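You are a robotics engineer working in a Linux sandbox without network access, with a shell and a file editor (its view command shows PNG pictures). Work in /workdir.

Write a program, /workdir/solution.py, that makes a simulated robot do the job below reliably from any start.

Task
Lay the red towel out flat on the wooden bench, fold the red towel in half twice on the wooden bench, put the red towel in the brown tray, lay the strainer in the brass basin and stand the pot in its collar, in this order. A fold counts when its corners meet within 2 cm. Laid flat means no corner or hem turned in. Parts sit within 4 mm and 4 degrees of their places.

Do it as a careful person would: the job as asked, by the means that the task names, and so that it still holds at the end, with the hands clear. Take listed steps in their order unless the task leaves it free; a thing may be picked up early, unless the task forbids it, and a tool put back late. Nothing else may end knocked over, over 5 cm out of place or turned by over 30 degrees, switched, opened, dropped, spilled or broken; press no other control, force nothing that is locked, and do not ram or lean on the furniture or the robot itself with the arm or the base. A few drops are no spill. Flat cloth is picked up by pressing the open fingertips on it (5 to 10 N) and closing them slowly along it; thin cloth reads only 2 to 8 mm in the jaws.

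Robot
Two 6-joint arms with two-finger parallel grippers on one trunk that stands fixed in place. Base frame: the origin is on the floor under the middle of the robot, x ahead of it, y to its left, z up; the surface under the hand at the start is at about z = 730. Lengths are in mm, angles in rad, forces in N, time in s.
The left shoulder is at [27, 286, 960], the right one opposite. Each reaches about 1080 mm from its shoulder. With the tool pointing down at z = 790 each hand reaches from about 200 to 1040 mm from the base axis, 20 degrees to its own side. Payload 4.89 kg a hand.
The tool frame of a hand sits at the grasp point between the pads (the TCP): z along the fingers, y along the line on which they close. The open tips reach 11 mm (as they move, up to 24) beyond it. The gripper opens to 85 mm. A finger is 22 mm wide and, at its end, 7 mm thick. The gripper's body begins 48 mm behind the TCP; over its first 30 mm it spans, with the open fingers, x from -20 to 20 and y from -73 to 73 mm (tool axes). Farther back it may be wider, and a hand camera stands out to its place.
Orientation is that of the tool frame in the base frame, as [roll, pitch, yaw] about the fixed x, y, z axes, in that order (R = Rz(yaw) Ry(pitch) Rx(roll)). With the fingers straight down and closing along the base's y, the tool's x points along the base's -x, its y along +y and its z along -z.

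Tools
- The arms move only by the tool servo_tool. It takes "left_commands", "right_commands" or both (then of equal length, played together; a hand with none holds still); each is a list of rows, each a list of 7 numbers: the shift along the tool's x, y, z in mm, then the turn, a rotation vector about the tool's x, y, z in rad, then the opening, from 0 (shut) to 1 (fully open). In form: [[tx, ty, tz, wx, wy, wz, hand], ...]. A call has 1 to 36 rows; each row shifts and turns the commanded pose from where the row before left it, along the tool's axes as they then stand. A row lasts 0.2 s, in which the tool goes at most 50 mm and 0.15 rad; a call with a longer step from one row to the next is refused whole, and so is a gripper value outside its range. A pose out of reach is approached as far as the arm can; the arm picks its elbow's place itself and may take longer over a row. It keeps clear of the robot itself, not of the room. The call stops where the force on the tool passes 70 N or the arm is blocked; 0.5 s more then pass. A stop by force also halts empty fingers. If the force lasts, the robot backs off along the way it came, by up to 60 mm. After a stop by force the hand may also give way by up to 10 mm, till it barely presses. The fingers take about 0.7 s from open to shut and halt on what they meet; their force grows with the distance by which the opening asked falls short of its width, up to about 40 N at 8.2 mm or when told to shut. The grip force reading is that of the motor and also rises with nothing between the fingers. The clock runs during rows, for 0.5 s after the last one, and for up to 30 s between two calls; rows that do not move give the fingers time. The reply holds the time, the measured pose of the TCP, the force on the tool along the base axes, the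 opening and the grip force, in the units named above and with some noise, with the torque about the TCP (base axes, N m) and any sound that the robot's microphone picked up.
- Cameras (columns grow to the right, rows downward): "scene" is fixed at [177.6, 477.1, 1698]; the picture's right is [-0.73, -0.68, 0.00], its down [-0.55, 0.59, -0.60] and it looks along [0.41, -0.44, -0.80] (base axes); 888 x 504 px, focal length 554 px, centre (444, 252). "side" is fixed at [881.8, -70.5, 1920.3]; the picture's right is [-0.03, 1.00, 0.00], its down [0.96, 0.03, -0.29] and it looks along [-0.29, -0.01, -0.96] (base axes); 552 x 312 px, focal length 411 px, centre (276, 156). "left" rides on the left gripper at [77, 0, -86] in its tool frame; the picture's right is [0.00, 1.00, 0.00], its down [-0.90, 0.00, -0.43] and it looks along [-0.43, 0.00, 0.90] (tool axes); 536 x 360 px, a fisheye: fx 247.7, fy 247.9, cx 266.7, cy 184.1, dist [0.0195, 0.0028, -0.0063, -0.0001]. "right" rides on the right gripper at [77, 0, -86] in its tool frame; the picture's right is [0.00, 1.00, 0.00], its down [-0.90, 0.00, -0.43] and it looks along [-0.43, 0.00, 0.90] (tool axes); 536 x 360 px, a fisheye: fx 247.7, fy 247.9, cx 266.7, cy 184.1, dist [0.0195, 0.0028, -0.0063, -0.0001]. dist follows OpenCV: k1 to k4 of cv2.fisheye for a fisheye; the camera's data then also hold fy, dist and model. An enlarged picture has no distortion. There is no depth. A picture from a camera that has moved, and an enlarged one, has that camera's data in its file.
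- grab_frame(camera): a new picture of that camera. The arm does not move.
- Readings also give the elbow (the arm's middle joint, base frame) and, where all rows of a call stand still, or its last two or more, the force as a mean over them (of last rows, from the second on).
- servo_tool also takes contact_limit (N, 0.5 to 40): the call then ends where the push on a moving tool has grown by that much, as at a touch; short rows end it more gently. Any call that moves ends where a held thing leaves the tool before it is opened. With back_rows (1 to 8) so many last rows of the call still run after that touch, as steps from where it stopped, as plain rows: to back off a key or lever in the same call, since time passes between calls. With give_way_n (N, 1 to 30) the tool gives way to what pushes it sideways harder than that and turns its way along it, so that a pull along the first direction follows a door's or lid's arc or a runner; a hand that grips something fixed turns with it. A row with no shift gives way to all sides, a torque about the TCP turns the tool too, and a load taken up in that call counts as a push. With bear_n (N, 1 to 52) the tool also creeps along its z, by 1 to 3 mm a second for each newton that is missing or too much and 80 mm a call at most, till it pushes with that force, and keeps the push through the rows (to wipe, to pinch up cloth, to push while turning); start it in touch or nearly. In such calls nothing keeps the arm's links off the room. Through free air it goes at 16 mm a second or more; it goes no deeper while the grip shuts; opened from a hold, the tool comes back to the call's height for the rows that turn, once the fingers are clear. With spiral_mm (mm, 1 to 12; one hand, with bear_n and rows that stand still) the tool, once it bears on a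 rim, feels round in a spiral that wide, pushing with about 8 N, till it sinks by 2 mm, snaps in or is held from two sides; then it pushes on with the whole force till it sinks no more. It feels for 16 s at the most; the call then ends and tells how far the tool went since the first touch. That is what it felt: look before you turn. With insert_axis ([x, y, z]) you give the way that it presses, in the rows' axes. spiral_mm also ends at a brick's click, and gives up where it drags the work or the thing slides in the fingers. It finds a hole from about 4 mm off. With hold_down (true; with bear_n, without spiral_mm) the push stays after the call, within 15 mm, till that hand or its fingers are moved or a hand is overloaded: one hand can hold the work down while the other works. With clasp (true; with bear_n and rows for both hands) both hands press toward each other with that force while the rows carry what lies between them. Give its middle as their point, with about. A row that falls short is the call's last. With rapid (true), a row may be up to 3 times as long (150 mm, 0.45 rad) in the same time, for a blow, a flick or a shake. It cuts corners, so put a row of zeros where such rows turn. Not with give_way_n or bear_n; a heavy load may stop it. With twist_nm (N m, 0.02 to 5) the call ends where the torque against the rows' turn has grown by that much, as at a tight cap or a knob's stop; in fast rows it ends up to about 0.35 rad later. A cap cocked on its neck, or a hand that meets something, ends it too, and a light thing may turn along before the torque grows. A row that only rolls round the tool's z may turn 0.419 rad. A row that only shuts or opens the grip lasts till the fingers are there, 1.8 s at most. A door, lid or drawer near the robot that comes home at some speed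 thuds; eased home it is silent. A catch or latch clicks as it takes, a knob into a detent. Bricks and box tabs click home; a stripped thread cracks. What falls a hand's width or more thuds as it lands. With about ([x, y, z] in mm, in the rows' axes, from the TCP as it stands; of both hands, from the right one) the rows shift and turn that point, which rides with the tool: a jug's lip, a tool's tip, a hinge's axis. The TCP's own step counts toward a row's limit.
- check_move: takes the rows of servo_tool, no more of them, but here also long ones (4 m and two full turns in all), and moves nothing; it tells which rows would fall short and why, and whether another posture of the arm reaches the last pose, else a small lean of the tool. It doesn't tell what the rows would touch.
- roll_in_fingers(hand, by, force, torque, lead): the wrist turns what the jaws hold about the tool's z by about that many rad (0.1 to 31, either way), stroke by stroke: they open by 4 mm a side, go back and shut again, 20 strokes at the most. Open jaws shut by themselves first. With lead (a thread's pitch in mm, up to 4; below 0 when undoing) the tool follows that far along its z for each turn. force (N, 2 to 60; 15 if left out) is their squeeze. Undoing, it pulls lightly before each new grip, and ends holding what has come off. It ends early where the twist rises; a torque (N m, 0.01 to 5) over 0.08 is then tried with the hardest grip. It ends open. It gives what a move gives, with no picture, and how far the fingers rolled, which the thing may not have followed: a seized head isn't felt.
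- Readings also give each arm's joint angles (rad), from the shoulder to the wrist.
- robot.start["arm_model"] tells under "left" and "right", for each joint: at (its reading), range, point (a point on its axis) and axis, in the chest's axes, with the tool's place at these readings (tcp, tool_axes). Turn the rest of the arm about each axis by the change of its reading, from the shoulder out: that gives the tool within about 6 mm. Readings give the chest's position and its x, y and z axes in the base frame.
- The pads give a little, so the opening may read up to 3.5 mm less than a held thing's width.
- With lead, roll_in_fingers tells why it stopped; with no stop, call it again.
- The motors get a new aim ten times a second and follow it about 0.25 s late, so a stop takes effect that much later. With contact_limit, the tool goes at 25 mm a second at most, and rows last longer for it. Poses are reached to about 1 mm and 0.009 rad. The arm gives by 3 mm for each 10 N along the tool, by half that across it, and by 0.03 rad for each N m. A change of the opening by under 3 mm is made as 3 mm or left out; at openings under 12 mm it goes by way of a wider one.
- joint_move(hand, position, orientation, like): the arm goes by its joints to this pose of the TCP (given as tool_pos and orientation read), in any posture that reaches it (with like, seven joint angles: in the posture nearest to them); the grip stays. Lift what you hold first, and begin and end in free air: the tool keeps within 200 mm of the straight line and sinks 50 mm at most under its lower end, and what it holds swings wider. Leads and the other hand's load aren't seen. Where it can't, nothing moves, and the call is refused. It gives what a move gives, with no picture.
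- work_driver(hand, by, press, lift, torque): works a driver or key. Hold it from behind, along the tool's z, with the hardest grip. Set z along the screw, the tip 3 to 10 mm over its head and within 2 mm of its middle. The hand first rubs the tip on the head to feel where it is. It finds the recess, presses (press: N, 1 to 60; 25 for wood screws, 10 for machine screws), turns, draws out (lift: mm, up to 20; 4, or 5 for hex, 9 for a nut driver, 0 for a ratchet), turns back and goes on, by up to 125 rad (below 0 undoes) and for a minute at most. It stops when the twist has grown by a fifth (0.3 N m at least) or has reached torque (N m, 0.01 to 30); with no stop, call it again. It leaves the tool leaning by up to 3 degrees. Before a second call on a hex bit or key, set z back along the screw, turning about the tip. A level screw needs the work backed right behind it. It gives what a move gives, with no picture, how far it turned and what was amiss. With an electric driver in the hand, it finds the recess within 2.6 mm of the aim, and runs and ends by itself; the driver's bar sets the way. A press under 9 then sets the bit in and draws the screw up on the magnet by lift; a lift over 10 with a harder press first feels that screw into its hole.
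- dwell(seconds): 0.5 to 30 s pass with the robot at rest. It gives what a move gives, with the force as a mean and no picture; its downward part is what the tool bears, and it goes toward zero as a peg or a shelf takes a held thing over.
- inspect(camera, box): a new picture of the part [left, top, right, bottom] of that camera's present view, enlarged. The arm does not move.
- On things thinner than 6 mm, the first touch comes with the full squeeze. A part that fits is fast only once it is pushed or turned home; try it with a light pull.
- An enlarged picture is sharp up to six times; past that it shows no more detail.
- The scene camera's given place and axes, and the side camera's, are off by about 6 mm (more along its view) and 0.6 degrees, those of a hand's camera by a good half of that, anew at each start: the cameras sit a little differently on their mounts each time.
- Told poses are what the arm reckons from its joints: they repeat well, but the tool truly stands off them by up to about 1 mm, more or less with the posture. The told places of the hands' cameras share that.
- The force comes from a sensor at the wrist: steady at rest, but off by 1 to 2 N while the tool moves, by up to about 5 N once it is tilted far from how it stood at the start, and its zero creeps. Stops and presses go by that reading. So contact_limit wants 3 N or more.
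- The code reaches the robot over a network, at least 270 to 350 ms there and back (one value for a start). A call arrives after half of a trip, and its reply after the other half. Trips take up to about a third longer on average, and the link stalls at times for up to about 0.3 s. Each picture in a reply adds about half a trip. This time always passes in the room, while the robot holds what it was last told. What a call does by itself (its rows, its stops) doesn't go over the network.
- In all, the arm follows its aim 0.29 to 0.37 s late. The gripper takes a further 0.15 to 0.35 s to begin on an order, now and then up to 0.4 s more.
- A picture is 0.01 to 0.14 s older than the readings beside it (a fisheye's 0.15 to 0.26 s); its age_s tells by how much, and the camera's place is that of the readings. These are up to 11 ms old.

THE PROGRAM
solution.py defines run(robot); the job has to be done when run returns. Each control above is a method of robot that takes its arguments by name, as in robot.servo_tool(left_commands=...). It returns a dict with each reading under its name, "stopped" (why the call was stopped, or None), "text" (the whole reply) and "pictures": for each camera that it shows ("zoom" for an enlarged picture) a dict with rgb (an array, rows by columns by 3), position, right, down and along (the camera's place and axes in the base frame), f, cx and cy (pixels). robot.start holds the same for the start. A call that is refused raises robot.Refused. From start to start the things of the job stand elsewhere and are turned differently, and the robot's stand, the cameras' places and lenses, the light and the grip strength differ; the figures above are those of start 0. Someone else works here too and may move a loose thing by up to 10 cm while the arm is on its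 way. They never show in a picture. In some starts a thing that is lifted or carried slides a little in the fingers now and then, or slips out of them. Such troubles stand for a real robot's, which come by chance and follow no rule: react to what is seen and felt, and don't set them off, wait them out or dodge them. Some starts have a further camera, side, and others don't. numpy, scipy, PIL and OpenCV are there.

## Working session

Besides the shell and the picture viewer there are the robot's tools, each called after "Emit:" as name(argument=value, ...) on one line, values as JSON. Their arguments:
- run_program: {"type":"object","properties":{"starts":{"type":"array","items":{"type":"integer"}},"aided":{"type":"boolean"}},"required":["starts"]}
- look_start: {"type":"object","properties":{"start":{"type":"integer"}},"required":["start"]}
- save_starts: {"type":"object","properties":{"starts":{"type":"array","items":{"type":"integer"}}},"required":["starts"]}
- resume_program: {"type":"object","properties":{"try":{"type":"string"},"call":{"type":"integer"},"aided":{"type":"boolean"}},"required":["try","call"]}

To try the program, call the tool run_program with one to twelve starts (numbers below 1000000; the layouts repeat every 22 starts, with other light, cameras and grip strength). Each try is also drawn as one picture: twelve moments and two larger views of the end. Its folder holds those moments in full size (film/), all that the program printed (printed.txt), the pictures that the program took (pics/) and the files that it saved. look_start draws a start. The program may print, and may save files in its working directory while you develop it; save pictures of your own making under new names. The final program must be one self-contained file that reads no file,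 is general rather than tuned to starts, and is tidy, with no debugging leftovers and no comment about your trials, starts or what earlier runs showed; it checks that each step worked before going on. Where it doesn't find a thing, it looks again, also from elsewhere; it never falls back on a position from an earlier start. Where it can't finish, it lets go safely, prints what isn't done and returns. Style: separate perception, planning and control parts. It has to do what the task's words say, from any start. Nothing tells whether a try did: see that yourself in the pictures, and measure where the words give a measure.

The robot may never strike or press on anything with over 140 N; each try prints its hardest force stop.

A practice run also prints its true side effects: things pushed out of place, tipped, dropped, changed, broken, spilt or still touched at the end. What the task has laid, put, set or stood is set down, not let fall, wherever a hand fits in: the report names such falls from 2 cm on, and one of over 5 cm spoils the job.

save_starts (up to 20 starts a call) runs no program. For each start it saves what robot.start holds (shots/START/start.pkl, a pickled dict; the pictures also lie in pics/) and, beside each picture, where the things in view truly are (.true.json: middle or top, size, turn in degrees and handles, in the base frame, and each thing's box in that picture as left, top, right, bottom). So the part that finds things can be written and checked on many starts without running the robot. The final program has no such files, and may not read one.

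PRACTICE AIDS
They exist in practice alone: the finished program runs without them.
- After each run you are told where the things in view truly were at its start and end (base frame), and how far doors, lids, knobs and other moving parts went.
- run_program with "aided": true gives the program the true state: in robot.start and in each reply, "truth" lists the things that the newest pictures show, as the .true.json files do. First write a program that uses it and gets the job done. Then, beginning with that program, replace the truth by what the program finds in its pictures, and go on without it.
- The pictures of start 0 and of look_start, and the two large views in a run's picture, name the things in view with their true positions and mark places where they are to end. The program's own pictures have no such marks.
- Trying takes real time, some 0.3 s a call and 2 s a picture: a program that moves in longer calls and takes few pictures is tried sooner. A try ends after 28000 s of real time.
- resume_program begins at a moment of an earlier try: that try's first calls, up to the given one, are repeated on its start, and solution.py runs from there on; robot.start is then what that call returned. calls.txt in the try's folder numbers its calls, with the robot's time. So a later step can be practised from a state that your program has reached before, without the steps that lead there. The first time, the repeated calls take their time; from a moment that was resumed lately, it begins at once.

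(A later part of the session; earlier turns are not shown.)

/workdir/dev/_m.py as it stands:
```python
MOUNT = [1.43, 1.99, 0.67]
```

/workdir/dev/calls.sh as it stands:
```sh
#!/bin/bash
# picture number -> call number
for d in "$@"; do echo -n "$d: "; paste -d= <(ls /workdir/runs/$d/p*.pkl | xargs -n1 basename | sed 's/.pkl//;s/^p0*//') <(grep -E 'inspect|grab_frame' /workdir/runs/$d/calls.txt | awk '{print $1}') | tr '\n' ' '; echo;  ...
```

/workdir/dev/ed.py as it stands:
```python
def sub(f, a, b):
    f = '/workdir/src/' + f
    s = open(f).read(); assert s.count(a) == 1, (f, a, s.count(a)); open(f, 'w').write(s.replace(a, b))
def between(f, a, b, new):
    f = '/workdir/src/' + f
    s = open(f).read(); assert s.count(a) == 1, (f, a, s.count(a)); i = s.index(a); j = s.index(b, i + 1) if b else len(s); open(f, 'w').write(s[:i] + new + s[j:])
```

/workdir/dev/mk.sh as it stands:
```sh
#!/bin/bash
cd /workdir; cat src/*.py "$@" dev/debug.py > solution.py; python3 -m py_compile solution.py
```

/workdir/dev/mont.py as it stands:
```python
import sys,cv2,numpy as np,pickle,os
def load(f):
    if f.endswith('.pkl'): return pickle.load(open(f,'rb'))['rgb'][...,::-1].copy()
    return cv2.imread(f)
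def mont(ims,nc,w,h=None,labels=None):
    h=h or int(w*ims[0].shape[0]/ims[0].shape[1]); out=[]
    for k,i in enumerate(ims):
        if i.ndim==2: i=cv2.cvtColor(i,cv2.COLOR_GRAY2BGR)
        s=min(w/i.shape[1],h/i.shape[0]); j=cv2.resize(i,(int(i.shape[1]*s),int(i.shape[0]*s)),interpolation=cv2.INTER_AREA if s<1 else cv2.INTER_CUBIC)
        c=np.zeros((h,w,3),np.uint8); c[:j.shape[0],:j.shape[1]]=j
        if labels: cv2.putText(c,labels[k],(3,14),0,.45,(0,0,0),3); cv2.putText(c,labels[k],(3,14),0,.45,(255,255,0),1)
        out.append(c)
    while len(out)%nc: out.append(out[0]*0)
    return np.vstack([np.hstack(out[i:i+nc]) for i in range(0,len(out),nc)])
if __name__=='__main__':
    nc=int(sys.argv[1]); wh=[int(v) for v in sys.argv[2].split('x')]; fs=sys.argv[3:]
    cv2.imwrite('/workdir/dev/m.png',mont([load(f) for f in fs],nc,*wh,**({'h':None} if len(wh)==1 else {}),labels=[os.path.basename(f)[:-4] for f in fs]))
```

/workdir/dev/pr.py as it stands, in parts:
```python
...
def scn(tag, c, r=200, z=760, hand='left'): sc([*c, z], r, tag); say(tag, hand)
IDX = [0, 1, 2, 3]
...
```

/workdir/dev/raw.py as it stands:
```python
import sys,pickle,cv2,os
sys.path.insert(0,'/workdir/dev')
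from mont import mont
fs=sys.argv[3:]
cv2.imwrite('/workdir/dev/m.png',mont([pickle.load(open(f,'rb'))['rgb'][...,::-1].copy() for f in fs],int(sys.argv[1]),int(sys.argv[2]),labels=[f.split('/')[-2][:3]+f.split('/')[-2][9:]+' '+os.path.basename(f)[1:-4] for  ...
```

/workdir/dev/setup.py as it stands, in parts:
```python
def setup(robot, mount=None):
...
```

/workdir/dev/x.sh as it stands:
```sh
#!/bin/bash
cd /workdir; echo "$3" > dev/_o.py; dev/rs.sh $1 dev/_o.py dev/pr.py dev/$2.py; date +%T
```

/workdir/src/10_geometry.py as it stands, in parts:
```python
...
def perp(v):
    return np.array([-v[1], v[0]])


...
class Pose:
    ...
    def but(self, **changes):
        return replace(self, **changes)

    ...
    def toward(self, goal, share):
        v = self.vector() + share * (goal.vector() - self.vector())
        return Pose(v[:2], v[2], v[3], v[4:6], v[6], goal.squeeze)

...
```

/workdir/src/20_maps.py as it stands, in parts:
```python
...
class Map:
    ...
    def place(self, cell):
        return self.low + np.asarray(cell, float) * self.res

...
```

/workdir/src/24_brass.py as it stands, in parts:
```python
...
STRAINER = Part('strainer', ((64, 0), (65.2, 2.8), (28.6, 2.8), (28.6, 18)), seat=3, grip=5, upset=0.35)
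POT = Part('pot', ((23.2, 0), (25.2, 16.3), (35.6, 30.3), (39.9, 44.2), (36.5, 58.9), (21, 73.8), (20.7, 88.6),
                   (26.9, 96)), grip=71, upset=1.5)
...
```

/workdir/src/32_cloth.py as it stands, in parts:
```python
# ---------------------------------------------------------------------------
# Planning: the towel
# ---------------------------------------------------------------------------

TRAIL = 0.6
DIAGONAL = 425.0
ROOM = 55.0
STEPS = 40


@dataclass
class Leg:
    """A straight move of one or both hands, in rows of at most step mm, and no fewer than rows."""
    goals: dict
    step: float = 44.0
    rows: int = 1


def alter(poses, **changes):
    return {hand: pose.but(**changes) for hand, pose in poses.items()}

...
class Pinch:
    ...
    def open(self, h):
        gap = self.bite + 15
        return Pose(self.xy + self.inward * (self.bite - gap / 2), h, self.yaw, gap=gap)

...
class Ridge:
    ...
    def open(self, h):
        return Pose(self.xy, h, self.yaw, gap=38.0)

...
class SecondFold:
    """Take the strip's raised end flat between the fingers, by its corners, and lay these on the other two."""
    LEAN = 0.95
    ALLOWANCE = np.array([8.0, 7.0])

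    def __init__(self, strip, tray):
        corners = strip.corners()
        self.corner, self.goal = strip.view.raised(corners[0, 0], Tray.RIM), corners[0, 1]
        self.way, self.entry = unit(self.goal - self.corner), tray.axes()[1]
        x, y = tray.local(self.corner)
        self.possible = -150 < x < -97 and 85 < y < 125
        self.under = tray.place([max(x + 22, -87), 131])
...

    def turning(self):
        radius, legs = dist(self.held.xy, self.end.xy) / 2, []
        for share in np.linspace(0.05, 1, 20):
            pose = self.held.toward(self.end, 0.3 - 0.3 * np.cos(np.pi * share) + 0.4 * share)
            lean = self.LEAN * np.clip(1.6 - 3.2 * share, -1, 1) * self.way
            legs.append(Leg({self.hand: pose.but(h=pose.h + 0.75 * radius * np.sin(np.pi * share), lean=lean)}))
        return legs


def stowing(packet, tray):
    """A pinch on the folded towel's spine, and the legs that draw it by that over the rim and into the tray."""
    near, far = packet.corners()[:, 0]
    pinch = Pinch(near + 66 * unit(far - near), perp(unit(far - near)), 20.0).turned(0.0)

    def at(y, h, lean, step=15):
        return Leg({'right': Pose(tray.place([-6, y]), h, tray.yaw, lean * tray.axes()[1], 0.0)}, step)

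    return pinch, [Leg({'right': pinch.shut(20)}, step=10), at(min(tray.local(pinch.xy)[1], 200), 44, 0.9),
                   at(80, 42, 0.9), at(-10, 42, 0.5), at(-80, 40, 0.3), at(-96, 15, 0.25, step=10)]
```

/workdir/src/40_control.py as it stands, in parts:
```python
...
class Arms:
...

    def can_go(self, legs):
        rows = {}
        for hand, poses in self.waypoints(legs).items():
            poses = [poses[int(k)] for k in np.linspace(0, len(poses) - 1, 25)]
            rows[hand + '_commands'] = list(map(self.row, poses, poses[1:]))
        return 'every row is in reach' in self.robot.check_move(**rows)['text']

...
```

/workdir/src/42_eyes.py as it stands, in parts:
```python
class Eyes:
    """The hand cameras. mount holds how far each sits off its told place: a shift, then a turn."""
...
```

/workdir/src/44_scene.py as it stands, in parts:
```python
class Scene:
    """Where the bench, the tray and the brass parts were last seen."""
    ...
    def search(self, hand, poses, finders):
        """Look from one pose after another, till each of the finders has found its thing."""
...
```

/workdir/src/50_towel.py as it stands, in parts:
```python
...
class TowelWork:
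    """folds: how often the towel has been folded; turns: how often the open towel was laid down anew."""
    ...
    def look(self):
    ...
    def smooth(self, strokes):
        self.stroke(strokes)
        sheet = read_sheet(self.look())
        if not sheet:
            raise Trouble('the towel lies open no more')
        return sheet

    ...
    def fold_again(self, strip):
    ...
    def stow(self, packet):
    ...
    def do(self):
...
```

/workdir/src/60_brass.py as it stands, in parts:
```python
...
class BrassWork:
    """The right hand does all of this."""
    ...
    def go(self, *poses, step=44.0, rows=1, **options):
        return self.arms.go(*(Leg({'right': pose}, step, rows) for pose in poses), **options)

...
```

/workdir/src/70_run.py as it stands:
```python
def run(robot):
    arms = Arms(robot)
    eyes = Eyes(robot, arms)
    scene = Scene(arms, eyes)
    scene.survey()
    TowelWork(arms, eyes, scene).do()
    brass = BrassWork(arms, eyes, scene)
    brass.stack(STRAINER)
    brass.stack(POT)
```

Emit:
resume_program(try="084_start163", call=85, aided=true)

```text
start 163: the program ran to its end; ended at 352 s after 31 calls; force stops 0; side effects: none; picture: runs/095_start163/film.png
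truly, at the start (base frame, mm): red towel middle [589.0, 153.0, 752.0], its own corners [[663.0, 59.0, 731.0], [564.0, 172.0, 733.0], [507.0, 108.0, 731.0], [686.0, 178.0, 731.0]], 20% lying open; wooden bench top [728.0, -270.0, 730.0], turned 90.0 degrees; towel tray top [451.0, -518.0, 735.0], turned -92.0 degrees; brass basin middle [705.0, -394.0, 755.0], turned -30.0 degrees; brass strainer middle [690.0, -613.0, 744.0], turned -91.0 degrees; brass water pot middle [826.0, -633.0, 783.0], turned -2.0 degrees; reed mat middle [728.0, -535.0, 732.0], turned -90.0 degrees; brown tray middle [451.0, -518.0, 741.0], turned -92.0 degrees
truly, at the end (base frame, mm): red towel middle [402.0, -98.0, 736.0], its own corners [[342.0, 5.0, 734.0], [357.0, 7.0, 743.0], [355.0, 6.0, 743.0], [339.0, 4.0, 731.0]], 26% lying open; wooden bench top [728.0, -270.0, 730.0], turned 90.0 degrees; towel tray top [451.0, -518.0, 735.0], turned -92.0 degrees; brass basin middle [705.0, -394.0, 755.0], turned -30.0 degrees; brass strainer middle [690.0, -613.0, 744.0], turned -91.0 degrees; brass water pot middle [826.0, -633.0, 783.0], turned -2.0 degrees; reed mat middle [728.0, -535.0, 732.0], turned -90.0 degrees; brown tray middle [451.0, -518.0, 741.0], turned -92.0 degrees
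right [-132.72620031  112.91250173] [[324.0, -397.0, 753.0], [320.0, -404.0, 752.0], [339.0, 4.0, 731.0], [342.0, 4.0, 737.0]]
shut [ 326. -396.] [-17, -13, 0, 3] [-392, -400, 0, 0] [32, 35, 1, 7] 400 402 772.0 2.3
slow [356.   0.] [13, 17, 0, 3] [-16, -4, 0, 0] [32, 36, 1, 3] 21 39 766.0 2.3
fast [357.   0.] [13, 18, 0, 3] [-15, -4, 0, 0] [32, 39, 1, 4] 20 42 769.0 2.3
rapid [357.   1.] [14, 18, 0, 3] [-15, -3, 0, 0] [32, 38, 1, 3] 21 41 769.0 2.3
open [355.   6.] [18, 16, 0, 3] [3, 2, 0, 1] [13, 13, 1, 4] 18 22 772.0 85.3
```

```bash
cd /workdir; python3 dev/raw.py 3 450 runs/095_start163/p00[3-9]*.pkl; dev/calls.sh 095_start163
```

```text
095_start163: 1_look=2 2_find_tray=4 3_find_tray=6 4_shut=8 5_slow=10 6_fast=12 7_rapid=14 8_open=16 =18 =26 =34 =46 =53 =63 =65 =67 =77 =81 =83 =85 =86 =87 =88 =90 =92 =100 =103 =105 =108 =113 =116 
```

View /workdir/dev/m.png

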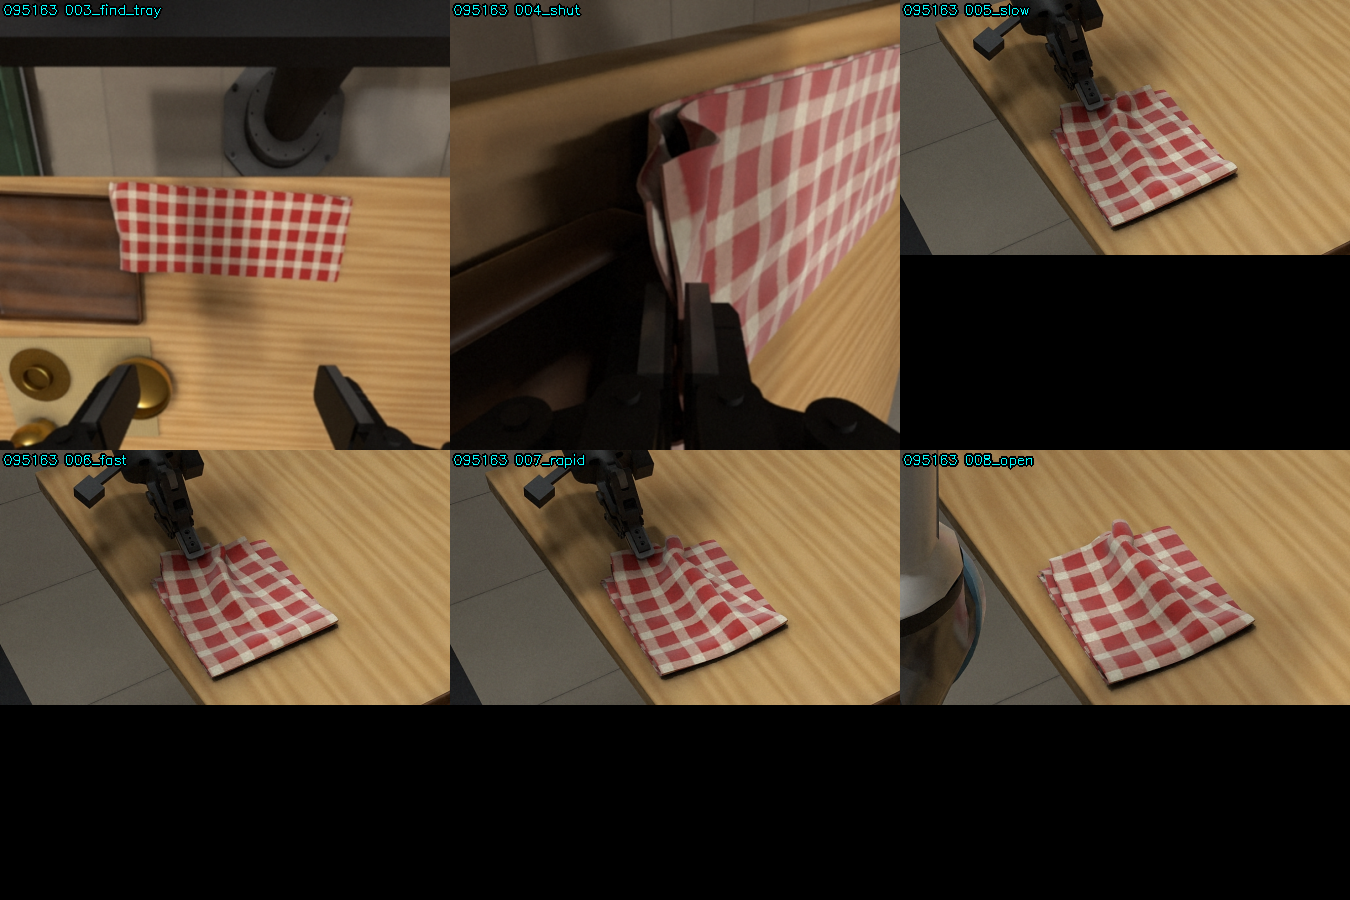

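```bash
cd /workdir && python3 - <<'EOF'
exec(open('dev/ed.py').read())
sub('32_cloth.py','ALLOWANCE = np.array([8.0, 7.0])','ALLOWANCE = np.array([-4.0, 6.0])')
between('32_cloth.py','    def turning(self)','def stowing','''    def turning(self):
        """An arc that ends to one side of the goal; the last bit then draws the upper half out smooth."""
        aside, legs = self.end.but(xy=self.end.xy - 30 * perp(self.way) - 3 * self.way), []
        for share in np.linspace(0.05, 1, 20):
            pose = self.held.toward(aside, 0.3 - 0.3 * np.cos(np.pi * share) + 0.4 * share)
            lean = self.LEAN * np.clip(1.6 - 3.2 * share, -1, 1) * self.way
            legs.append(Leg({self.hand: pose.but(h=pose.h + 135 * np.sin(np.pi * share), lean=lean)}))
        return [*legs, Leg({self.hand: self.end}, step=8)]


''')
EOF
cat > dev/e60.py <<'EOF'
def run(robot):
    global IDX; IDX = ORDER
    w = setup(robot, MOUNT); a = w.arms; w.last_seen = w.scene.tray.place([-50, 300]); w.fold_again(w.look()); a.go(w.parked); scn('f2', w.last_seen, 130, 750)
    w.stow(w.look()); a.go(w.parked); scn('f3', w.last_seen, 150, 750); w.look()
EOF
dev/x.sh 084_start163 e60 "ORDER=[1,2,3,0]"
```

```text
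12:16:35
```

Emit:
resume_program(try="095_start163", call=100, aided=true)

```text
start 163: the program ran to its end; ended at 366 s after 26 calls; force stops 0; side effects: none; picture: runs/096_start163/film.png
truly, at the start (base frame, mm): red towel middle [589.0, 153.0, 752.0], its own corners [[663.0, 59.0, 731.0], [564.0, 172.0, 733.0], [507.0, 108.0, 731.0], [686.0, 178.0, 731.0]], 20% lying open; wooden bench top [728.0, -270.0, 730.0], turned 90.0 degrees; towel tray top [451.0, -518.0, 735.0], turned -92.0 degrees; brass basin middle [705.0, -394.0, 755.0], turned -30.0 degrees; brass strainer middle [690.0, -613.0, 744.0], turned -91.0 degrees; brass water pot middle [826.0, -633.0, 783.0], turned -2.0 degrees; reed mat middle [728.0, -535.0, 732.0], turned -90.0 degrees; brown tray middle [451.0, -518.0, 741.0], turned -92.0 degrees
truly, at the end (base frame, mm): red towel middle [445.0, -521.0, 739.0], its own corners [[378.0, -421.0, 738.0], [374.0, -423.0, 747.0], [371.0, -425.0, 748.0], [377.0, -420.0, 736.0]], 25% lying open; wooden bench top [728.0, -270.0, 730.0], turned 90.0 degrees; towel tray top [451.0, -518.0, 735.0], turned -92.0 degrees; brass basin middle [705.0, -394.0, 755.0], turned -30.0 degrees; brass strainer middle [690.0, -613.0, 744.0], turned -91.0 degrees; brass water pot middle [826.0, -633.0, 783.0], turned -2.0 degrees; brown tray middle [451.0, -518.0, 741.0], turned -92.0 degrees
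f2 [334.   5.] [-2, -5, 0, 3] [2, 1, 0, 1] [10, 12, 1, 2] 8 13 748.0 85.3
f3 [ 371. -425.] [-3, -6, 0, 1] [-3, -5, 0, -1] [17, 18, 6, 8] 8 14 753.0 85.3
```

```bash
cd /workdir; python3 dev/raw.py 3 450 runs/096_start163/p*_f[23].pkl
```

```text
(no output)
```

View /workdir/dev/m.png

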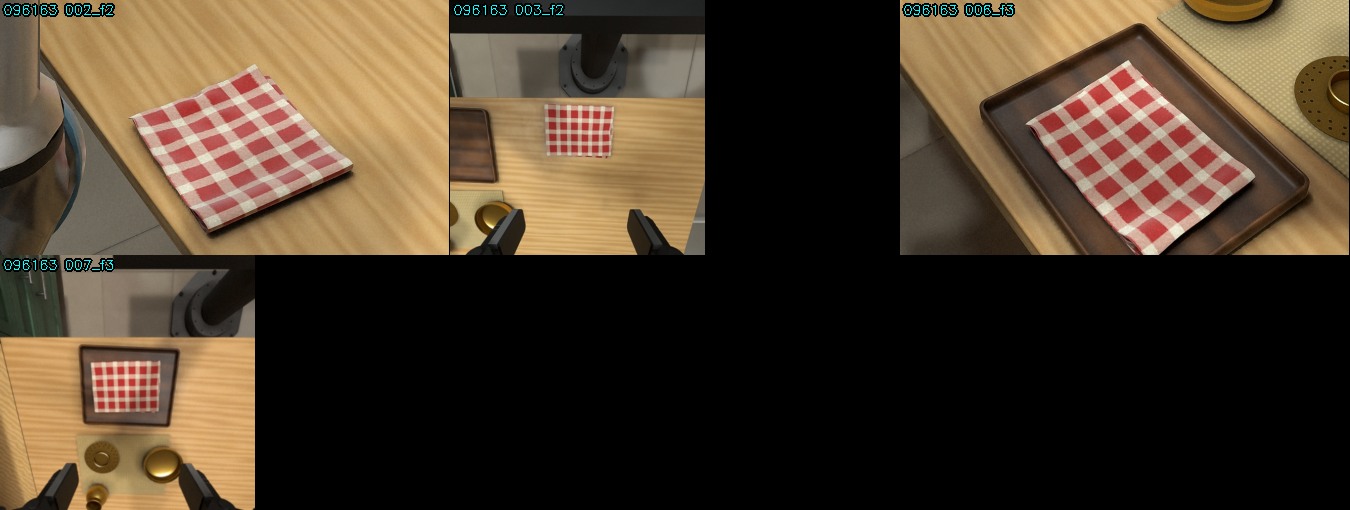

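```bash
cd /workdir && python3 - <<'EOF'
exec(open('dev/ed.py').read())
sub('32_cloth.py','ALLOWANCE = np.array([-4.0, 6.0])','ALLOWANCE = np.array([0.0, 6.0])')
between('40_control.py','    def can_go','    def go(','')
open('src/70_run.py','w').write('''# ---------------------------------------------------------------------------
# The job as a whole
# ---------------------------------------------------------------------------

def run(robot):
    arms = Arms(robot)
    eyes = Eyes(robot, arms)
    scene = Scene(arms, eyes)
    brass = BrassWork(arms, eyes, scene)
    steps = [('finding the things', scene.survey),
             ('folding the towel and putting it in the tray', lambda: TowelWork(arms, eyes, scene).do()),
             ('laying the strainer in the basin', partial(brass.stack, STRAINER)),
             ('standing the pot in its collar', partial(brass.stack, POT))]
    for done, (_, step) in enumerate(steps):
        try:
            step()
        except Trouble as trouble:
            print(f'Stopped: {trouble}. Not done: ' + '; '.join(name for name, _ in steps[done:]) + '.')
            return
''')
EOF
echo "STEPS = 17" > dev/lim.py; dev/mk.sh dev/lim.py
cat > dev/st.py <<'EOF'
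import sys,re,numpy as np
from itertools import combinations
S=lambda v:str(np.asarray(v).tolist()).replace(' ','')
for d in sys.argv[1:]:
    print(d[5:],end=' '); idx=None; last=None; t=0
    for l in open(d+'/log.txt'):
        m=re.search(r' t=([\d.]+)',l)
        if m: t=float(m[1])
        if l.startswith('!!'): print(' {'+l.strip()[3:90]+'} ',end='')
        if l.startswith('pic') and '[[' in l: last=np.array(eval(l[l.index('[['):l.index(']]')+2]))-[0,0,730]; tail=l[l.index(']]')+2:].split()
        if l.startswith('== '):
            n=l[3:].strip(); print({'trail':'t','spread':'S','stroke':'k','curls':'c','recover':'R','stow':' STOW','try_to_stack':' B','stand_up':'U','shear':'D'}.get(n,''),end='')
            if n=='fold_once':
                K=last; c=K[:,:2]-K[:,:2].mean(0); idx=[np.argmax(c@s) for s in ([-1,-1],[1,-1],[1,1],[-1,1])]; print(f'\n  t={t:.0f} flat z',S(K[idx,2]),*tail,end='')
        if l.startswith('-- is_folded'):
            r=re.sub(r'np\.\w+\(|array\(|[()]|np\.| |_','',l[13:].strip()).replace('.,',',').replace('.]',']'); K=last[idx]
            if r[0]=='1': print(' f1 R',S(K[0]-K[1]),'L',S(K[3]-K[2]),r[2:],end=' ')
            else: print('\n   f2',*[k+S(K[:,i]-(K[2,i] if i<2 else 0)) for i,k in enumerate('xyz')],'P%.0f D%.0f'%tuple(max(np.linalg.norm((a-b)[:n]) for a,b in combinations(K,2)) for n in (2,3)),r[2:],end=' ')
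    print(f' end t={t:.0f}')
EOF
```

```text
(no output)
```

Emit:
run_program(starts=[176,177,180,181,183,186,187,188,190,191,195,197], aided=true)

```text
start 176: the program ran to its end; ended at 562 s after 196 calls; force stops 0; side effects: none; picture: runs/097_start176/film.png
truly, at the start (base frame, mm): red towel middle [654.0, 333.0, 752.0], its own corners [[706.0, 233.0, 731.0], [629.0, 354.0, 731.0], [566.0, 313.0, 731.0], [742.0, 354.0, 731.0]], 20% lying open; wooden bench top [728.0, -120.0, 730.0], turned 90.0 degrees; towel tray top [451.0, -402.0, 735.0], turned -88.0 degrees; brass basin middle [680.0, -301.0, 755.0], turned -90.0 degrees; brass strainer middle [707.0, -528.0, 744.0], turned 36.0 degrees; brass water pot middle [827.0, -356.0, 783.0], turned 158.0 degrees; brown tray middle [451.0, -402.0, 741.0], turned -88.0 degrees; camera rig leaflet middle [467.0, -1044.0, 1213.0], turned -90.0 degrees
truly, at the end (base frame, mm): red towel middle [449.0, -409.0, 739.0], its own corners [[374.0, -307.0, 743.0], [389.0, -306.0, 740.0], [367.0, -330.0, 740.0], [377.0, -309.0, 741.0]], 26% lying open; wooden bench top [728.0, -120.0, 730.0], turned 90.0 degrees; towel tray top [451.0, -401.0, 735.0], turned -88.0 degrees; brass basin middle [680.0, -301.0, 755.0], turned -90.0 degrees; brass strainer middle [680.0, -300.0, 776.0], turned 36.0 degrees; brass water pot middle [679.0, -300.0, 818.0], turned 177.0 degrees; brown tray middle [451.0, -401.0, 741.0], turned -88.0 degrees; reed mat middle [728.0, -385.0, 732.0], turned -90.0 degrees

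start 177: the program ran to its end; ended at 661 s after 194 calls; force stops 0; side effects: none; picture: runs/097_start177/film.png
truly, at the start (base frame, mm): red towel middle [614.0, 175.0, 750.0], its own corners [[720.0, 119.0, 731.0], [576.0, 183.0, 731.0], [566.0, 117.0, 733.0], [693.0, 232.0, 731.0]], 21% lying open; wooden bench top [728.0, -270.0, 730.0], turned 90.0 degrees; towel tray top [455.0, -458.0, 735.0], turned -96.0 degrees; brass basin middle [698.0, -500.0, 755.0], turned -78.0 degrees; brass strainer middle [823.0, -710.0, 744.0], turned -58.0 degrees; brass water pot middle [838.0, -556.0, 783.0], turned -78.0 degrees; brown tray middle [455.0, -458.0, 741.0], turned -96.0 degrees
truly, at the end (base frame, mm): red towel middle [586.0, 70.0, 736.0], its own corners [[610.0, 221.0, 732.0], [562.0, -137.0, 733.0], [562.0, -138.0, 731.0], [653.0, 171.0, 741.0]], 42% lying open; wooden bench top [728.0, -270.0, 730.0], turned 90.0 degrees; towel tray top [456.0, -455.0, 735.0], turned -96.0 degrees; brass basin middle [698.0, -500.0, 755.0], turned -78.0 degrees; brass strainer middle [823.0, -710.0, 744.0], turned -58.0 degrees; brass water pot middle [838.0, -556.0, 783.0], turned -78.0 degrees; reed mat middle [762.0, -572.0, 732.0], turned -78.0 degrees; brown tray middle [456.0, -455.0, 741.0], turned -96.0 degrees
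Stopped: the towel would not go as it should. Not done: folding the towel and putting it in the tray; laying the strainer in the basin; standing the pot in its collar.

start 180: the program ran to its end; ended at 769 s after 235 calls; force stops 0; side effects: none; picture: runs/097_start180/film.png
truly, at the start (base frame, mm): red towel middle [759.0, 406.0, 752.0], its own corners [[857.0, 356.0, 731.0], [729.0, 414.0, 731.0], [708.0, 335.0, 731.0], [822.0, 490.0, 731.0]], 21% lying open; wooden bench top [828.0, -20.0, 730.0], turned 90.0 degrees; towel tray top [549.0, -268.0, 735.0], turned -92.0 degrees; brass basin middle [783.0, -236.0, 755.0], turned -86.0 degrees; brass strainer middle [791.0, -408.0, 744.0], turned -86.0 degrees; brass water pot middle [932.0, -419.0, 783.0], turned -165.0 degrees; dish cloth middle [179.0, -879.0, 911.0], its own corners [[332.0, -718.0, 911.0], [29.0, -726.0, 911.0], [32.0, -1030.0, 911.0], [334.0, -1022.0, 911.0]], 100% lying open; brown tray middle [549.0, -268.0, 741.0], turned -92.0 degrees
truly, at the end (base frame, mm): red towel middle [571.0, 209.0, 735.0], its own corners [[737.0, 285.0, 747.0], [521.0, -23.0, 738.0], [684.0, 113.0, 732.0], [515.0, 452.0, 741.0]], 57% lying open; wooden bench top [828.0, -20.0, 730.0], turned 90.0 degrees; towel tray top [549.0, -268.0, 735.0], turned -92.0 degrees; brass basin middle [783.0, -236.0, 755.0], turned -86.0 degrees; brass strainer middle [791.0, -408.0, 744.0], turned -86.0 degrees; brass water pot middle [932.0, -419.0, 783.0], turned -165.0 degrees; brown tray middle [549.0, -268.0, 741.0], turned -92.0 degrees; reed mat middle [836.0, -317.0, 732.0], turned -86.0 degrees
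Stopped: the towel would not go as it should. Not done: folding the towel and putting it in the tray; laying the strainer in the basin; standing the pot in its collar.

start 181: the program ran to its end; ended at 760 s after 227 calls; force stops 0; side effects: none; picture: runs/097_start181/film.png
truly, at the start (base frame, mm): red towel middle [515.0, 289.0, 749.0], its own corners [[575.0, 185.0, 731.0], [491.0, 306.0, 733.0], [421.0, 237.0, 731.0], [623.0, 323.0, 731.0]], 22% lying open; wooden bench top [628.0, -170.0, 730.0], turned 90.0 degrees; towel tray top [355.0, -435.0, 735.0], turned -87.0 degrees; brass basin middle [585.0, -349.0, 755.0], turned -90.0 degrees; brass strainer middle [646.0, -577.0, 744.0], turned 117.0 degrees; brass water pot middle [743.0, -405.0, 783.0], turned 146.0 degrees; reed mat middle [634.0, -433.0, 732.0], turned -90.0 degrees; brown tray middle [355.0, -435.0, 741.0], turned -87.0 degrees
truly, at the end (base frame, mm): red towel middle [291.0, -124.0, 735.0], its own corners [[217.0, -321.0, 764.0], [244.0, 75.0, 748.0], [238.0, 84.0, 739.0], [225.0, -310.0, 748.0]], 50% lying open; wooden bench top [628.0, -170.0, 730.0], turned 90.0 degrees; towel tray top [355.0, -435.0, 735.0], turned -87.0 degrees; brass basin middle [585.0, -349.0, 755.0], turned -90.0 degrees; brass strainer middle [646.0, -577.0, 744.0], turned 117.0 degrees; brass water pot middle [743.0, -405.0, 783.0], turned 146.0 degrees; brown tray middle [355.0, -435.0, 741.0], turned -87.0 degrees; reed mat middle [634.0, -433.0, 732.0], turned -90.0 degrees
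Stopped: the towel would not go as it should. Not done: folding the towel and putting it in the tray; laying the strainer in the basin; standing the pot in its collar.

start 183: the program ran to its end; ended at 773 s after 243 calls; force stops 0; side effects: none; picture: runs/097_start183/film.png
truly, at the start (base frame, mm): red towel middle [537.0, 93.0, 750.0], its own corners [[608.0, -2.0, 731.0], [509.0, 106.0, 731.0], [470.0, 49.0, 731.0], [627.0, 148.0, 731.0]], 23% lying open; wooden bench top [628.0, -370.0, 730.0], turned 90.0 degrees; towel tray top [343.0, -623.0, 735.0], turned -91.0 degrees; brass basin middle [590.0, -547.0, 755.0], turned -86.0 degrees; brass strainer middle [601.0, -719.0, 744.0], turned -86.0 degrees; brass water pot middle [723.0, -694.0, 783.0], turned -177.0 degrees; brown tray middle [343.0, -623.0, 741.0], turned -91.0 degrees
truly, at the end (base frame, mm): red towel middle [571.0, 1.0, 732.0], its own corners [[435.0, 203.0, 743.0], [451.0, -176.0, 737.0], [712.0, -207.0, 744.0], [716.0, 203.0, 734.0]], 97% lying open; wooden bench top [628.0, -370.0, 730.0], turned 90.0 degrees; towel tray top [343.0, -623.0, 735.0], turned -91.0 degrees; brass basin middle [590.0, -547.0, 755.0], turned -86.0 degrees; brass strainer middle [601.0, -719.0, 744.0], turned -86.0 degrees; brass water pot middle [723.0, -694.0, 783.0], turned -177.0 degrees; brown tray middle [343.0, -623.0, 741.0], turned -91.0 degrees
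Stopped: the towel would not go as it should. Not done: folding the towel and putting it in the tray; laying the strainer in the basin; standing the pot in its collar.

start 186: the program ran to its end; ended at 749 s after 210 calls; force stops 0; side effects: none; picture: runs/097_start186/film.png
truly, at the start (base frame, mm): red towel middle [560.0, 224.0, 750.0], its own corners [[678.0, 198.0, 731.0], [531.0, 227.0, 731.0], [512.0, 124.0, 731.0], [642.0, 304.0, 731.0]], 23% lying open; wooden bench top [678.0, -170.0, 730.0], turned 90.0 degrees; towel tray top [404.0, -454.0, 735.0], turned -88.0 degrees; brass basin middle [641.0, -263.0, 754.0], turned -62.0 degrees; brass strainer middle [698.0, -571.0, 744.0], turned 106.0 degrees; brass water pot middle [798.0, -407.0, 783.0], turned 74.0 degrees; reed mat middle [678.0, -435.0, 732.0], turned -90.0 degrees; brown tray middle [404.0, -454.0, 741.0], turned -88.0 degrees
truly, at the end (base frame, mm): red towel middle [472.0, 130.0, 739.0], its own corners [[563.0, 306.0, 731.0], [451.0, -7.0, 740.0], [475.0, -90.0, 731.0], [524.0, 291.0, 736.0]], 34% lying open; wooden bench top [678.0, -170.0, 730.0], turned 90.0 degrees; towel tray top [404.0, -454.0, 735.0], turned -88.0 degrees; brass basin middle [641.0, -263.0, 754.0], turned -62.0 degrees; brass strainer middle [698.0, -571.0, 744.0], turned 106.0 degrees; brass water pot middle [798.0, -407.0, 783.0], turned 74.0 degrees; brown tray middle [404.0, -454.0, 741.0], turned -88.0 degrees
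Stopped: the towel would not go as it should. Not done: folding the towel and putting it in the tray; laying the strainer in the basin; standing the pot in its collar.

start 187: the program ran to its end; ended at 661 s after 210 calls; force stops 0; side effects: none; picture: runs/097_start187/film.png
truly, at the start (base frame, mm): red towel middle [530.0, 144.0, 754.0], its own corners [[632.0, 108.0, 731.0], [500.0, 148.0, 732.0], [485.0, 63.0, 731.0], [608.0, 206.0, 731.0]], 19% lying open; wooden bench top [678.0, -320.0, 730.0], turned 90.0 degrees; towel tray top [418.0, -618.0, 735.0], turned -90.0 degrees; brass basin middle [637.0, -505.0, 755.0], turned -93.0 degrees; brass strainer middle [643.0, -744.0, 744.0], turned 63.0 degrees; brass water pot middle [758.0, -595.0, 783.0], turned -93.0 degrees; camera rig leaflet middle [417.0, -1244.0, 1213.0], turned -90.0 degrees; brown tray middle [418.0, -618.0, 741.0], turned -90.0 degrees
truly, at the end (base frame, mm): red towel middle [501.0, 48.0, 736.0], its own corners [[482.0, -143.0, 766.0], [596.0, 212.0, 737.0], [561.0, 227.0, 736.0], [473.0, -162.0, 738.0]], 39% lying open; wooden bench top [678.0, -320.0, 730.0], turned 90.0 degrees; towel tray top [418.0, -616.0, 735.0], turned -90.0 degrees; brass basin middle [637.0, -505.0, 755.0], turned -93.0 degrees; brass strainer middle [643.0, -744.0, 744.0], turned 63.0 degrees; brass water pot middle [758.0, -595.0, 783.0], turned -93.0 degrees; brown tray middle [418.0, -616.0, 741.0], turned -90.0 degrees
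Stopped: the towel would not go as it should. Not done: folding the towel and putting it in the tray; laying the strainer in the basin; standing the pot in its collar.

start 188: the program ran to its end; ended at 547 s after 187 calls; force stops 0; side effects: none; picture: runs/097_start188/film.png
truly, at the start (base frame, mm): red towel middle [595.0, 97.0, 753.0], its own corners [[707.0, 60.0, 731.0], [573.0, 106.0, 731.0], [571.0, 34.0, 734.0], [670.0, 168.0, 731.0]], 23% lying open; wooden bench top [728.0, -320.0, 730.0], turned 90.0 degrees; towel tray top [456.0, -517.0, 735.0], turned -93.0 degrees; brass basin middle [679.0, -539.0, 755.0], turned -89.0 degrees; brass strainer middle [680.0, -711.0, 744.0], turned -89.0 degrees; brass water pot middle [834.0, -720.0, 783.0], turned 57.0 degrees; brown tray middle [456.0, -517.0, 741.0], turned -93.0 degrees; reed mat middle [728.0, -622.0, 732.0], turned -89.0 degrees
truly, at the end (base frame, mm): red towel middle [451.0, -514.0, 739.0], its own corners [[385.0, -413.0, 747.0], [388.0, -413.0, 741.0], [390.0, -411.0, 741.0], [384.0, -411.0, 746.0]], 25% lying open; wooden bench top [728.0, -320.0, 730.0], turned 90.0 degrees; towel tray top [456.0, -509.0, 735.0], turned -94.0 degrees; brass basin middle [679.0, -539.0, 755.0], turned -89.0 degrees; brass strainer middle [677.0, -538.0, 776.0], turned -89.0 degrees; brass water pot middle [677.0, -537.0, 818.0], turned 56.0 degrees; brown tray middle [456.0, -509.0, 741.0], turned -94.0 degrees; reed mat middle [728.0, -622.0, 732.0], turned -89.0 degrees

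start 190: the program ran to its end; ended at 763 s after 229 calls; force stops 0; side effects: none; picture: runs/097_start190/film.png
truly, at the start (base frame, mm): red towel middle [494.0, 95.0, 750.0], its own corners [[559.0, -6.0, 731.0], [466.0, 112.0, 731.0], [401.0, 51.0, 731.0], [600.0, 108.0, 731.0]], 23% lying open; wooden bench top [628.0, -320.0, 730.0], turned 90.0 degrees; towel tray top [362.0, -573.0, 735.0], turned -93.0 degrees; brass basin middle [592.0, -478.0, 755.0], turned -89.0 degrees; brass strainer middle [586.0, -686.0, 744.0], turned 93.0 degrees; brass water pot middle [744.0, -608.0, 783.0], turned 32.0 degrees; reed mat middle [642.0, -561.0, 732.0], turned -89.0 degrees; brown tray middle [362.0, -573.0, 741.0], turned -93.0 degrees
truly, at the end (base frame, mm): red towel middle [553.0, -201.0, 749.0], its own corners [[563.0, -173.0, 731.0], [564.0, -174.0, 733.0], [586.0, -155.0, 736.0], [525.0, -209.0, 731.0]], 18% lying open; wooden bench top [628.0, -320.0, 730.0], turned 90.0 degrees; towel tray top [363.0, -573.0, 735.0], turned -93.0 degrees; brass basin middle [592.0, -478.0, 755.0], turned -89.0 degrees; brass strainer middle [586.0, -686.0, 744.0], turned 93.0 degrees; brass water pot middle [744.0, -608.0, 783.0], turned 32.0 degrees; reed mat middle [642.0, -561.0, 732.0], turned -89.0 degrees; brown tray middle [363.0, -573.0, 741.0], turned -93.0 degrees
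Stopped: the towel would not go as it should. Not done: folding the towel and putting it in the tray; laying the strainer in the basin; standing the pot in its collar.

start 191: the program ran to its end; ended at 773 s after 231 calls; force stops 0; side effects: none; picture: runs/097_start191/film.png
truly, at the start (base frame, mm): red towel middle [558.0, 185.0, 751.0], its own corners [[651.0, 109.0, 731.0], [524.0, 192.0, 731.0], [490.0, 122.0, 731.0], [639.0, 245.0, 731.0]], 21% lying open; wooden bench top [678.0, -270.0, 730.0], turned 90.0 degrees; towel tray top [399.0, -504.0, 735.0], turned -87.0 degrees; brass basin middle [629.0, -437.0, 755.0], turned -90.0 degrees; brass strainer middle [658.0, -650.0, 744.0], turned -84.0 degrees; brass water pot middle [813.0, -542.0, 782.0], turned -27.0 degrees; brown tray middle [399.0, -504.0, 741.0], turned -87.0 degrees
truly, at the end (base frame, mm): red towel middle [348.0, -161.0, 735.0], its own corners [[296.0, 42.0, 739.0], [277.0, -352.0, 755.0], [269.0, -357.0, 755.0], [292.0, 47.0, 731.0]], 50% lying open; wooden bench top [678.0, -270.0, 730.0], turned 90.0 degrees; towel tray top [399.0, -475.0, 735.0], turned -92.0 degrees; brass basin middle [629.0, -437.0, 755.0], turned -90.0 degrees; brass strainer middle [658.0, -650.0, 744.0], turned -84.0 degrees; brass water pot middle [813.0, -542.0, 782.0], turned -27.0 degrees
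Stopped: the towel would not go as it should. Not done: folding the towel and putting it in the tray; laying the strainer in the basin; standing the pot in its collar.

start 195: the program ran to its end; ended at 691 s after 233 calls; force stops 0; side effects: none; picture: runs/097_start195/film.png
truly, at the start (base frame, mm): red towel middle [622.0, 61.0, 751.0], its own corners [[717.0, 0.0, 731.0], [591.0, 72.0, 732.0], [570.0, -6.0, 731.0], [693.0, 124.0, 731.0]], 21% lying open; wooden bench top [678.0, -370.0, 730.0], turned 90.0 degrees; towel tray top [391.0, -663.0, 735.0], turned -91.0 degrees; brass basin middle [657.0, -512.0, 755.0], turned 160.0 degrees; brass strainer middle [628.0, -723.0, 744.0], turned -90.0 degrees; brass water pot middle [787.0, -681.0, 783.0], turned 135.0 degrees; brown tray middle [391.0, -663.0, 741.0], turned -91.0 degrees; reed mat middle [678.0, -635.0, 732.0], turned -90.0 degrees
truly, at the end (base frame, mm): red towel middle [390.0, -651.0, 739.0], its own corners [[313.0, -580.0, 743.0], [323.0, -543.0, 744.0], [328.0, -547.0, 752.0], [338.0, -549.0, 743.0]], 27% lying open; wooden bench top [678.0, -370.0, 730.0], turned 90.0 degrees; towel tray top [390.0, -655.0, 735.0], turned -92.0 degrees; brass basin middle [657.0, -512.0, 755.0], turned 160.0 degrees; brass strainer middle [657.0, -511.0, 776.0], turned -90.0 degrees; brass water pot middle [657.0, -509.0, 818.0], turned 134.0 degrees; reed mat middle [678.0, -635.0, 732.0], turned -90.0 degrees; brown tray middle [390.0, -655.0, 741.0], turned -92.0 degrees

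start 197: the program ran to its end; ended at 636 s after 216 calls; force stops 3, the hardest at 70 N; side effects: none; picture: runs/097_start197/film.png
truly, at the start (base frame, mm): red towel middle [590.0, 204.0, 751.0], its own corners [[687.0, 139.0, 731.0], [545.0, 211.0, 731.0], [516.0, 136.0, 731.0], [652.0, 273.0, 731.0]], 21% lying open; wooden bench top [728.0, -220.0, 730.0], turned 90.0 degrees; towel tray top [448.0, -450.0, 735.0], turned -87.0 degrees; brass basin middle [703.0, -419.0, 755.0], turned -90.0 degrees; brass strainer middle [717.0, -656.0, 744.0], turned 79.0 degrees; brass water pot middle [860.0, -576.0, 783.0], turned 98.0 degrees; reed mat middle [751.0, -504.0, 732.0], turned -90.0 degrees; brown tray middle [448.0, -450.0, 741.0], turned -87.0 degrees
truly, at the end (base frame, mm): red towel middle [426.0, -452.0, 739.0], its own corners [[329.0, -410.0, 757.0], [336.0, -368.0, 736.0], [336.0, -368.0, 745.0], [361.0, -378.0, 759.0]], 28% lying open; wooden bench top [728.0, -220.0, 730.0], turned 90.0 degrees; towel tray top [449.0, -451.0, 735.0], turned -87.0 degrees; brass basin middle [703.0, -419.0, 755.0], turned -90.0 degrees; brass strainer middle [717.0, -656.0, 744.0], turned 79.0 degrees; brass water pot middle [860.0, -576.0, 783.0], turned 98.0 degrees; brown tray middle [449.0, -451.0, 741.0], turned -87.0 degrees; reed mat middle [751.0, -504.0, 732.0], turned -90.0 degrees
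Stopped: the towel would not go as it should. Not done: folding the towel and putting it in the tray; laying the strainer in the basin; standing the pot in its collar.
```

```bash
cd /workdir; python3 dev/st.py runs/097_*
```

```text
097_start176 ttSSkckc
  t=226 flat z [7,4,1,1] 0.98 741.0 f1 R [2,7,19] L [-4,14,-1] True,[158,426],0.532,0.014 
   f2 x[12,4,0,-2] y[17,12,0,15] z[4,15,10,12] P21 D22 True,[150,212],0.259,0.016  STOW
   f2 x[12,-10,0,-3] y[3,-21,0,2] z[10,10,11,13] P33 D33 True,[164,220],0.284,0.022  B B {set_into stopped in row 4 (right hand): the held thing left the tool; the commanded pos}  {try_to_stack stopped in row 4 (right hand): the held thing left the tool; the commanded}  BU {try_to_stack the pot had fallen over}  B end t=561
097_start177 ttSSSkc
  t=255 flat z [1,1,1,9] 0.99 742.0 f1 R [4,10,1] L [5,7,3] True,[152,410],0.503,0.008 
   f2 x[-3,-5,0,3] y[-10,-9,0,2] z[16,20,10,10] P14 D17 True,[157,209],0.262,0.019  STOW
   f2 x[7,-17,0,3] y[-12,-40,0,4] z[24,30,17,17] P48 D50 False,[182,227],0.299,0.059 ttSSkc
  t=511 flat z [6,1,1,11] 0.98 742.0 f1 R [0,8,2] L [-35,74,7] True,[151,415],0.503,0.011 
   f2 x[-35,-29,0,-36] y[63,65,0,74] z[6,8,1,9] P82 D83 True,[148,210],0.255,0.057  STOW
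   f2 x[-8,-4,0,-4] y[-29,-28,0,0] z[16,16,15,19] P30 D30 False,[155,227],0.29,0.073 tt end t=661
097_start180 tttttSSkkSkkckcSkcSkckc
  t=547 flat z [13,6,6,13] 0.99 743.0 f1 R [1,-1,20] L [10,-10,18] True,[153,423],0.527,0.006 
   f2 x[11,10,0,5] y[-2,-10,0,-6] z[9,22,1,11] P14 D25 True,[155,214],0.27,0.013  STOW
   f2 x[15,12,0,7] y[-2,-30,0,-7] z[16,23,6,22] P32 D37 False,[158,230],0.287,0.083 t {trail a pose was out of reach} RttS end t=769
097_start181 ttttSSSSkkSkkS {spread stopped in row 8 (right hand): the held thing left the tool; the commanded pose } Rkkc
  t=472 flat z [9,9,1,10] 0.99 743.0 f1 R [-12,-8,6] L [2,-4,7] True,[156,424],0.534,0.003  {fold_again the end of the strip does not lie on the rim} RtSkSkkSkc
  t=729 flat z [1,16,1,16] 0.97 746.0 end t=760
097_start183 tSSSSSSSSSStSSkkckcSkkcSkcS end t=773
097_start186 tSkSkSkSkkkSkc
  t=432 flat z [3,1,1,9] 1.0 739.0 f1 R [4,-2,2] L [3,-2,5] True,[154,421],0.526,0.002 
   f2 x[5,-1,0,3] y[-3,-5,0,-2] z[14,15,5,9] P6 D11 True,[153,209],0.261,0.0  STOW {stow stopped in row 12 (right hand): the held thing left the tool; the commanded pose i} R
   f2 x[5,-7,0,3] y[-3,-33,0,-2] z[15,10,6,10] P34 D34 True,[164,216],0.272,0.062  STOW
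   f2 x[10,-13,0,4] y[-4,-36,0,-3] z[19,11,12,17] P39 D40 False,[173,230],0.306,0.035 ttttttS end t=749
097_start187 tSSkSkc
  t=239 flat z [1,1,1,15] 0.99 748.0 f1 R [-1,-4,3] L [11,-8,14] True,[151,419],0.517,0.004 
   f2 x[13,8,0,7] y[4,-8,0,-4] z[18,16,1,5] P14 D22 True,[151,209],0.26,0.06  STOW
   f2 x[12,7,0,3] y[10,-17,0,-1] z[19,11,6,8] P27 D29 True,[161,221],0.271,0.033  STOW {stow stopped in row 12 (right hand): the arm was blocked (forearm on something outside)} R
   f2 x[19,21,0,-3] y[9,48,0,12] z[1,1,1,4] P52 D52 True,[161,225],0.272,0.053  STOW
   f2 x[79,63,0,-46] y[430,396,0,213] z[1,1,6,31] P437 D437 False,[223,425],0.491,0.21 tSSSSSS {spread the cloth was not caught} RS end t=661
097_start188 tt {trail the cloth was not caught} RtSSSkSkc
  t=312 flat z [1,1,1,3] 0.99 742.0 f1 R [1,5,0] L [1,5,2] True,[151,418],0.512,0.005 
   f2 x[-5,-2,0,2] y[4,7,0,2] z[16,16,8,8] P7 D11 True,[154,212],0.268,0.014  STOW
   f2 x[-4,-3,0,2] y[2,0,0,2] z[16,17,11,11] P6 D8 True,[156,216],0.277,0.003  B B end t=546
097_start190 ttSkkckcSkkcSkc
  t=301 flat z [1,6,2,9] 0.99 744.0 f1 R [2,3,3] L [-1,-3,1] True,[154,417],0.515,0.004 
   f2 x[11,9,0,-1] y[-13,-5,0,-3] z[23,33,10,11] P17 D25 False,[150,210],0.254,0.125 ttSSkkSkkc
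  t=618 flat z [12,5,1,8] 0.99 742.0 f1 R [0,-2,16] L [3,0,3] True,[152,421],0.518,0.007 
   f2 x[7,6,0,1] y[-2,-14,0,-2] z[11,16,6,7] P15 D18 True,[150,211],0.256,0.038  STOW {stow a pose was out of reach} R
   f2 x[8,4,0,1] y[-2,-26,0,-1] z[13,14,7,8] P26 D27 True,[149,215],0.26,0.052  STOW
   f2 x[10,1,0,2] y[-1,-30,0,2] z[18,15,14,15] P32 D32 False,[156,225],0.281,0.085 t end t=763
097_start191 tSSkSkkSkkSkcSkc
  t=415 flat z [18,8,11,1] 1.0 748.0 f1 R [0,6,27] L [8,-1,6] True,[158,420],0.522,0.007  {fold_again the cloth was not caught} Rt {trail the cloth was not caught} RtSSSkSkckc
  t=737 flat z [1,1,6,1] 0.98 740.0 f1 R [8,5,0] L [4,-5,8] True,[173,419],0.53,0.006  {fold_again the end of the strip does not lie on the rim} R end t=773
097_start195 tSS {spread stopped in row 9 (left hand): the held thing left the tool; the commanded pose i} RkkSkSkSkckcSkc
  t=438 flat z [10,3,1,13] 0.98 743.0 f1 R [1,6,22] L [5,-2,9] True,[160,421],0.527,0.015 
   f2 x[12,7,0,5] y[-5,-13,0,-2] z[11,19,6,16] P15 D20 True,[168,220],0.271,0.04  STOW {stow stopped in row 12 (right hand): the held thing left the tool; the commanded pose i} R
   f2 x[11,3,0,4] y[-3,-28,0,-1] z[13,12,6,16] P28 D29 True,[158,216],0.268,0.032  STOW
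   f2 x[15,-10,0,5] y[-6,-37,0,-4] z[13,13,14,22] P40 D40 True,[160,227],0.283,0.049  B B end t=690
097_start197 ttSS {spread stopped in row 13 (left hand): the held thing left the tool; the commanded pose } RSSkckcSkkcSkcSkc
  t=446 flat z [1,1,10,6] 0.99 740.0 f1 R [2,5,1] L [1,1,11] True,[157,422],0.527,0.006 
   f2 x[14,2,0,1] y[-21,-10,0,0] z[22,26,1,12] P25 D33 True,[153,214],0.269,0.021  STOW
   f2 x[23,-12,0,0] y[-10,-40,0,0] z[30,25,21,23] P46 D46 True,[173,225],0.28,0.04  STOW {stow the cloth was not caught} R
   f2 x[25,-11,0,1] y[-11,-40,0,-1] z[31,24,17,25] P46 D47 True,[172,226],0.291,0.037  STOW {stow the cloth was not caught} R
   f2 x[25,-9,0,0] y[-10,-40,0,0] z[30,27,8,21] P45 D45 True,[172,227],0.292,0.037  STOW {stow stopped in row 7 (right hand): the force on the tool passed its limit at 70 N (the} R
   f2 x[25,-7,0,0] y[-11,-43,0,-1] z[29,28,6,18] P45 D49 True,[172,226],0.292,0.044  STOW {stow stopped in row 12 (right hand): the force on the tool passed its limit at 70 N (th} R
   f2 x[24,-7,0,0] y[-10,-43,0,-1] z[29,28,6,13] P45 D49 True,[172,224],0.29,0.037  STOW {stow stopped in row 9 (right hand): the force on the tool passed its limit at 70 N (the} R end t=636
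```

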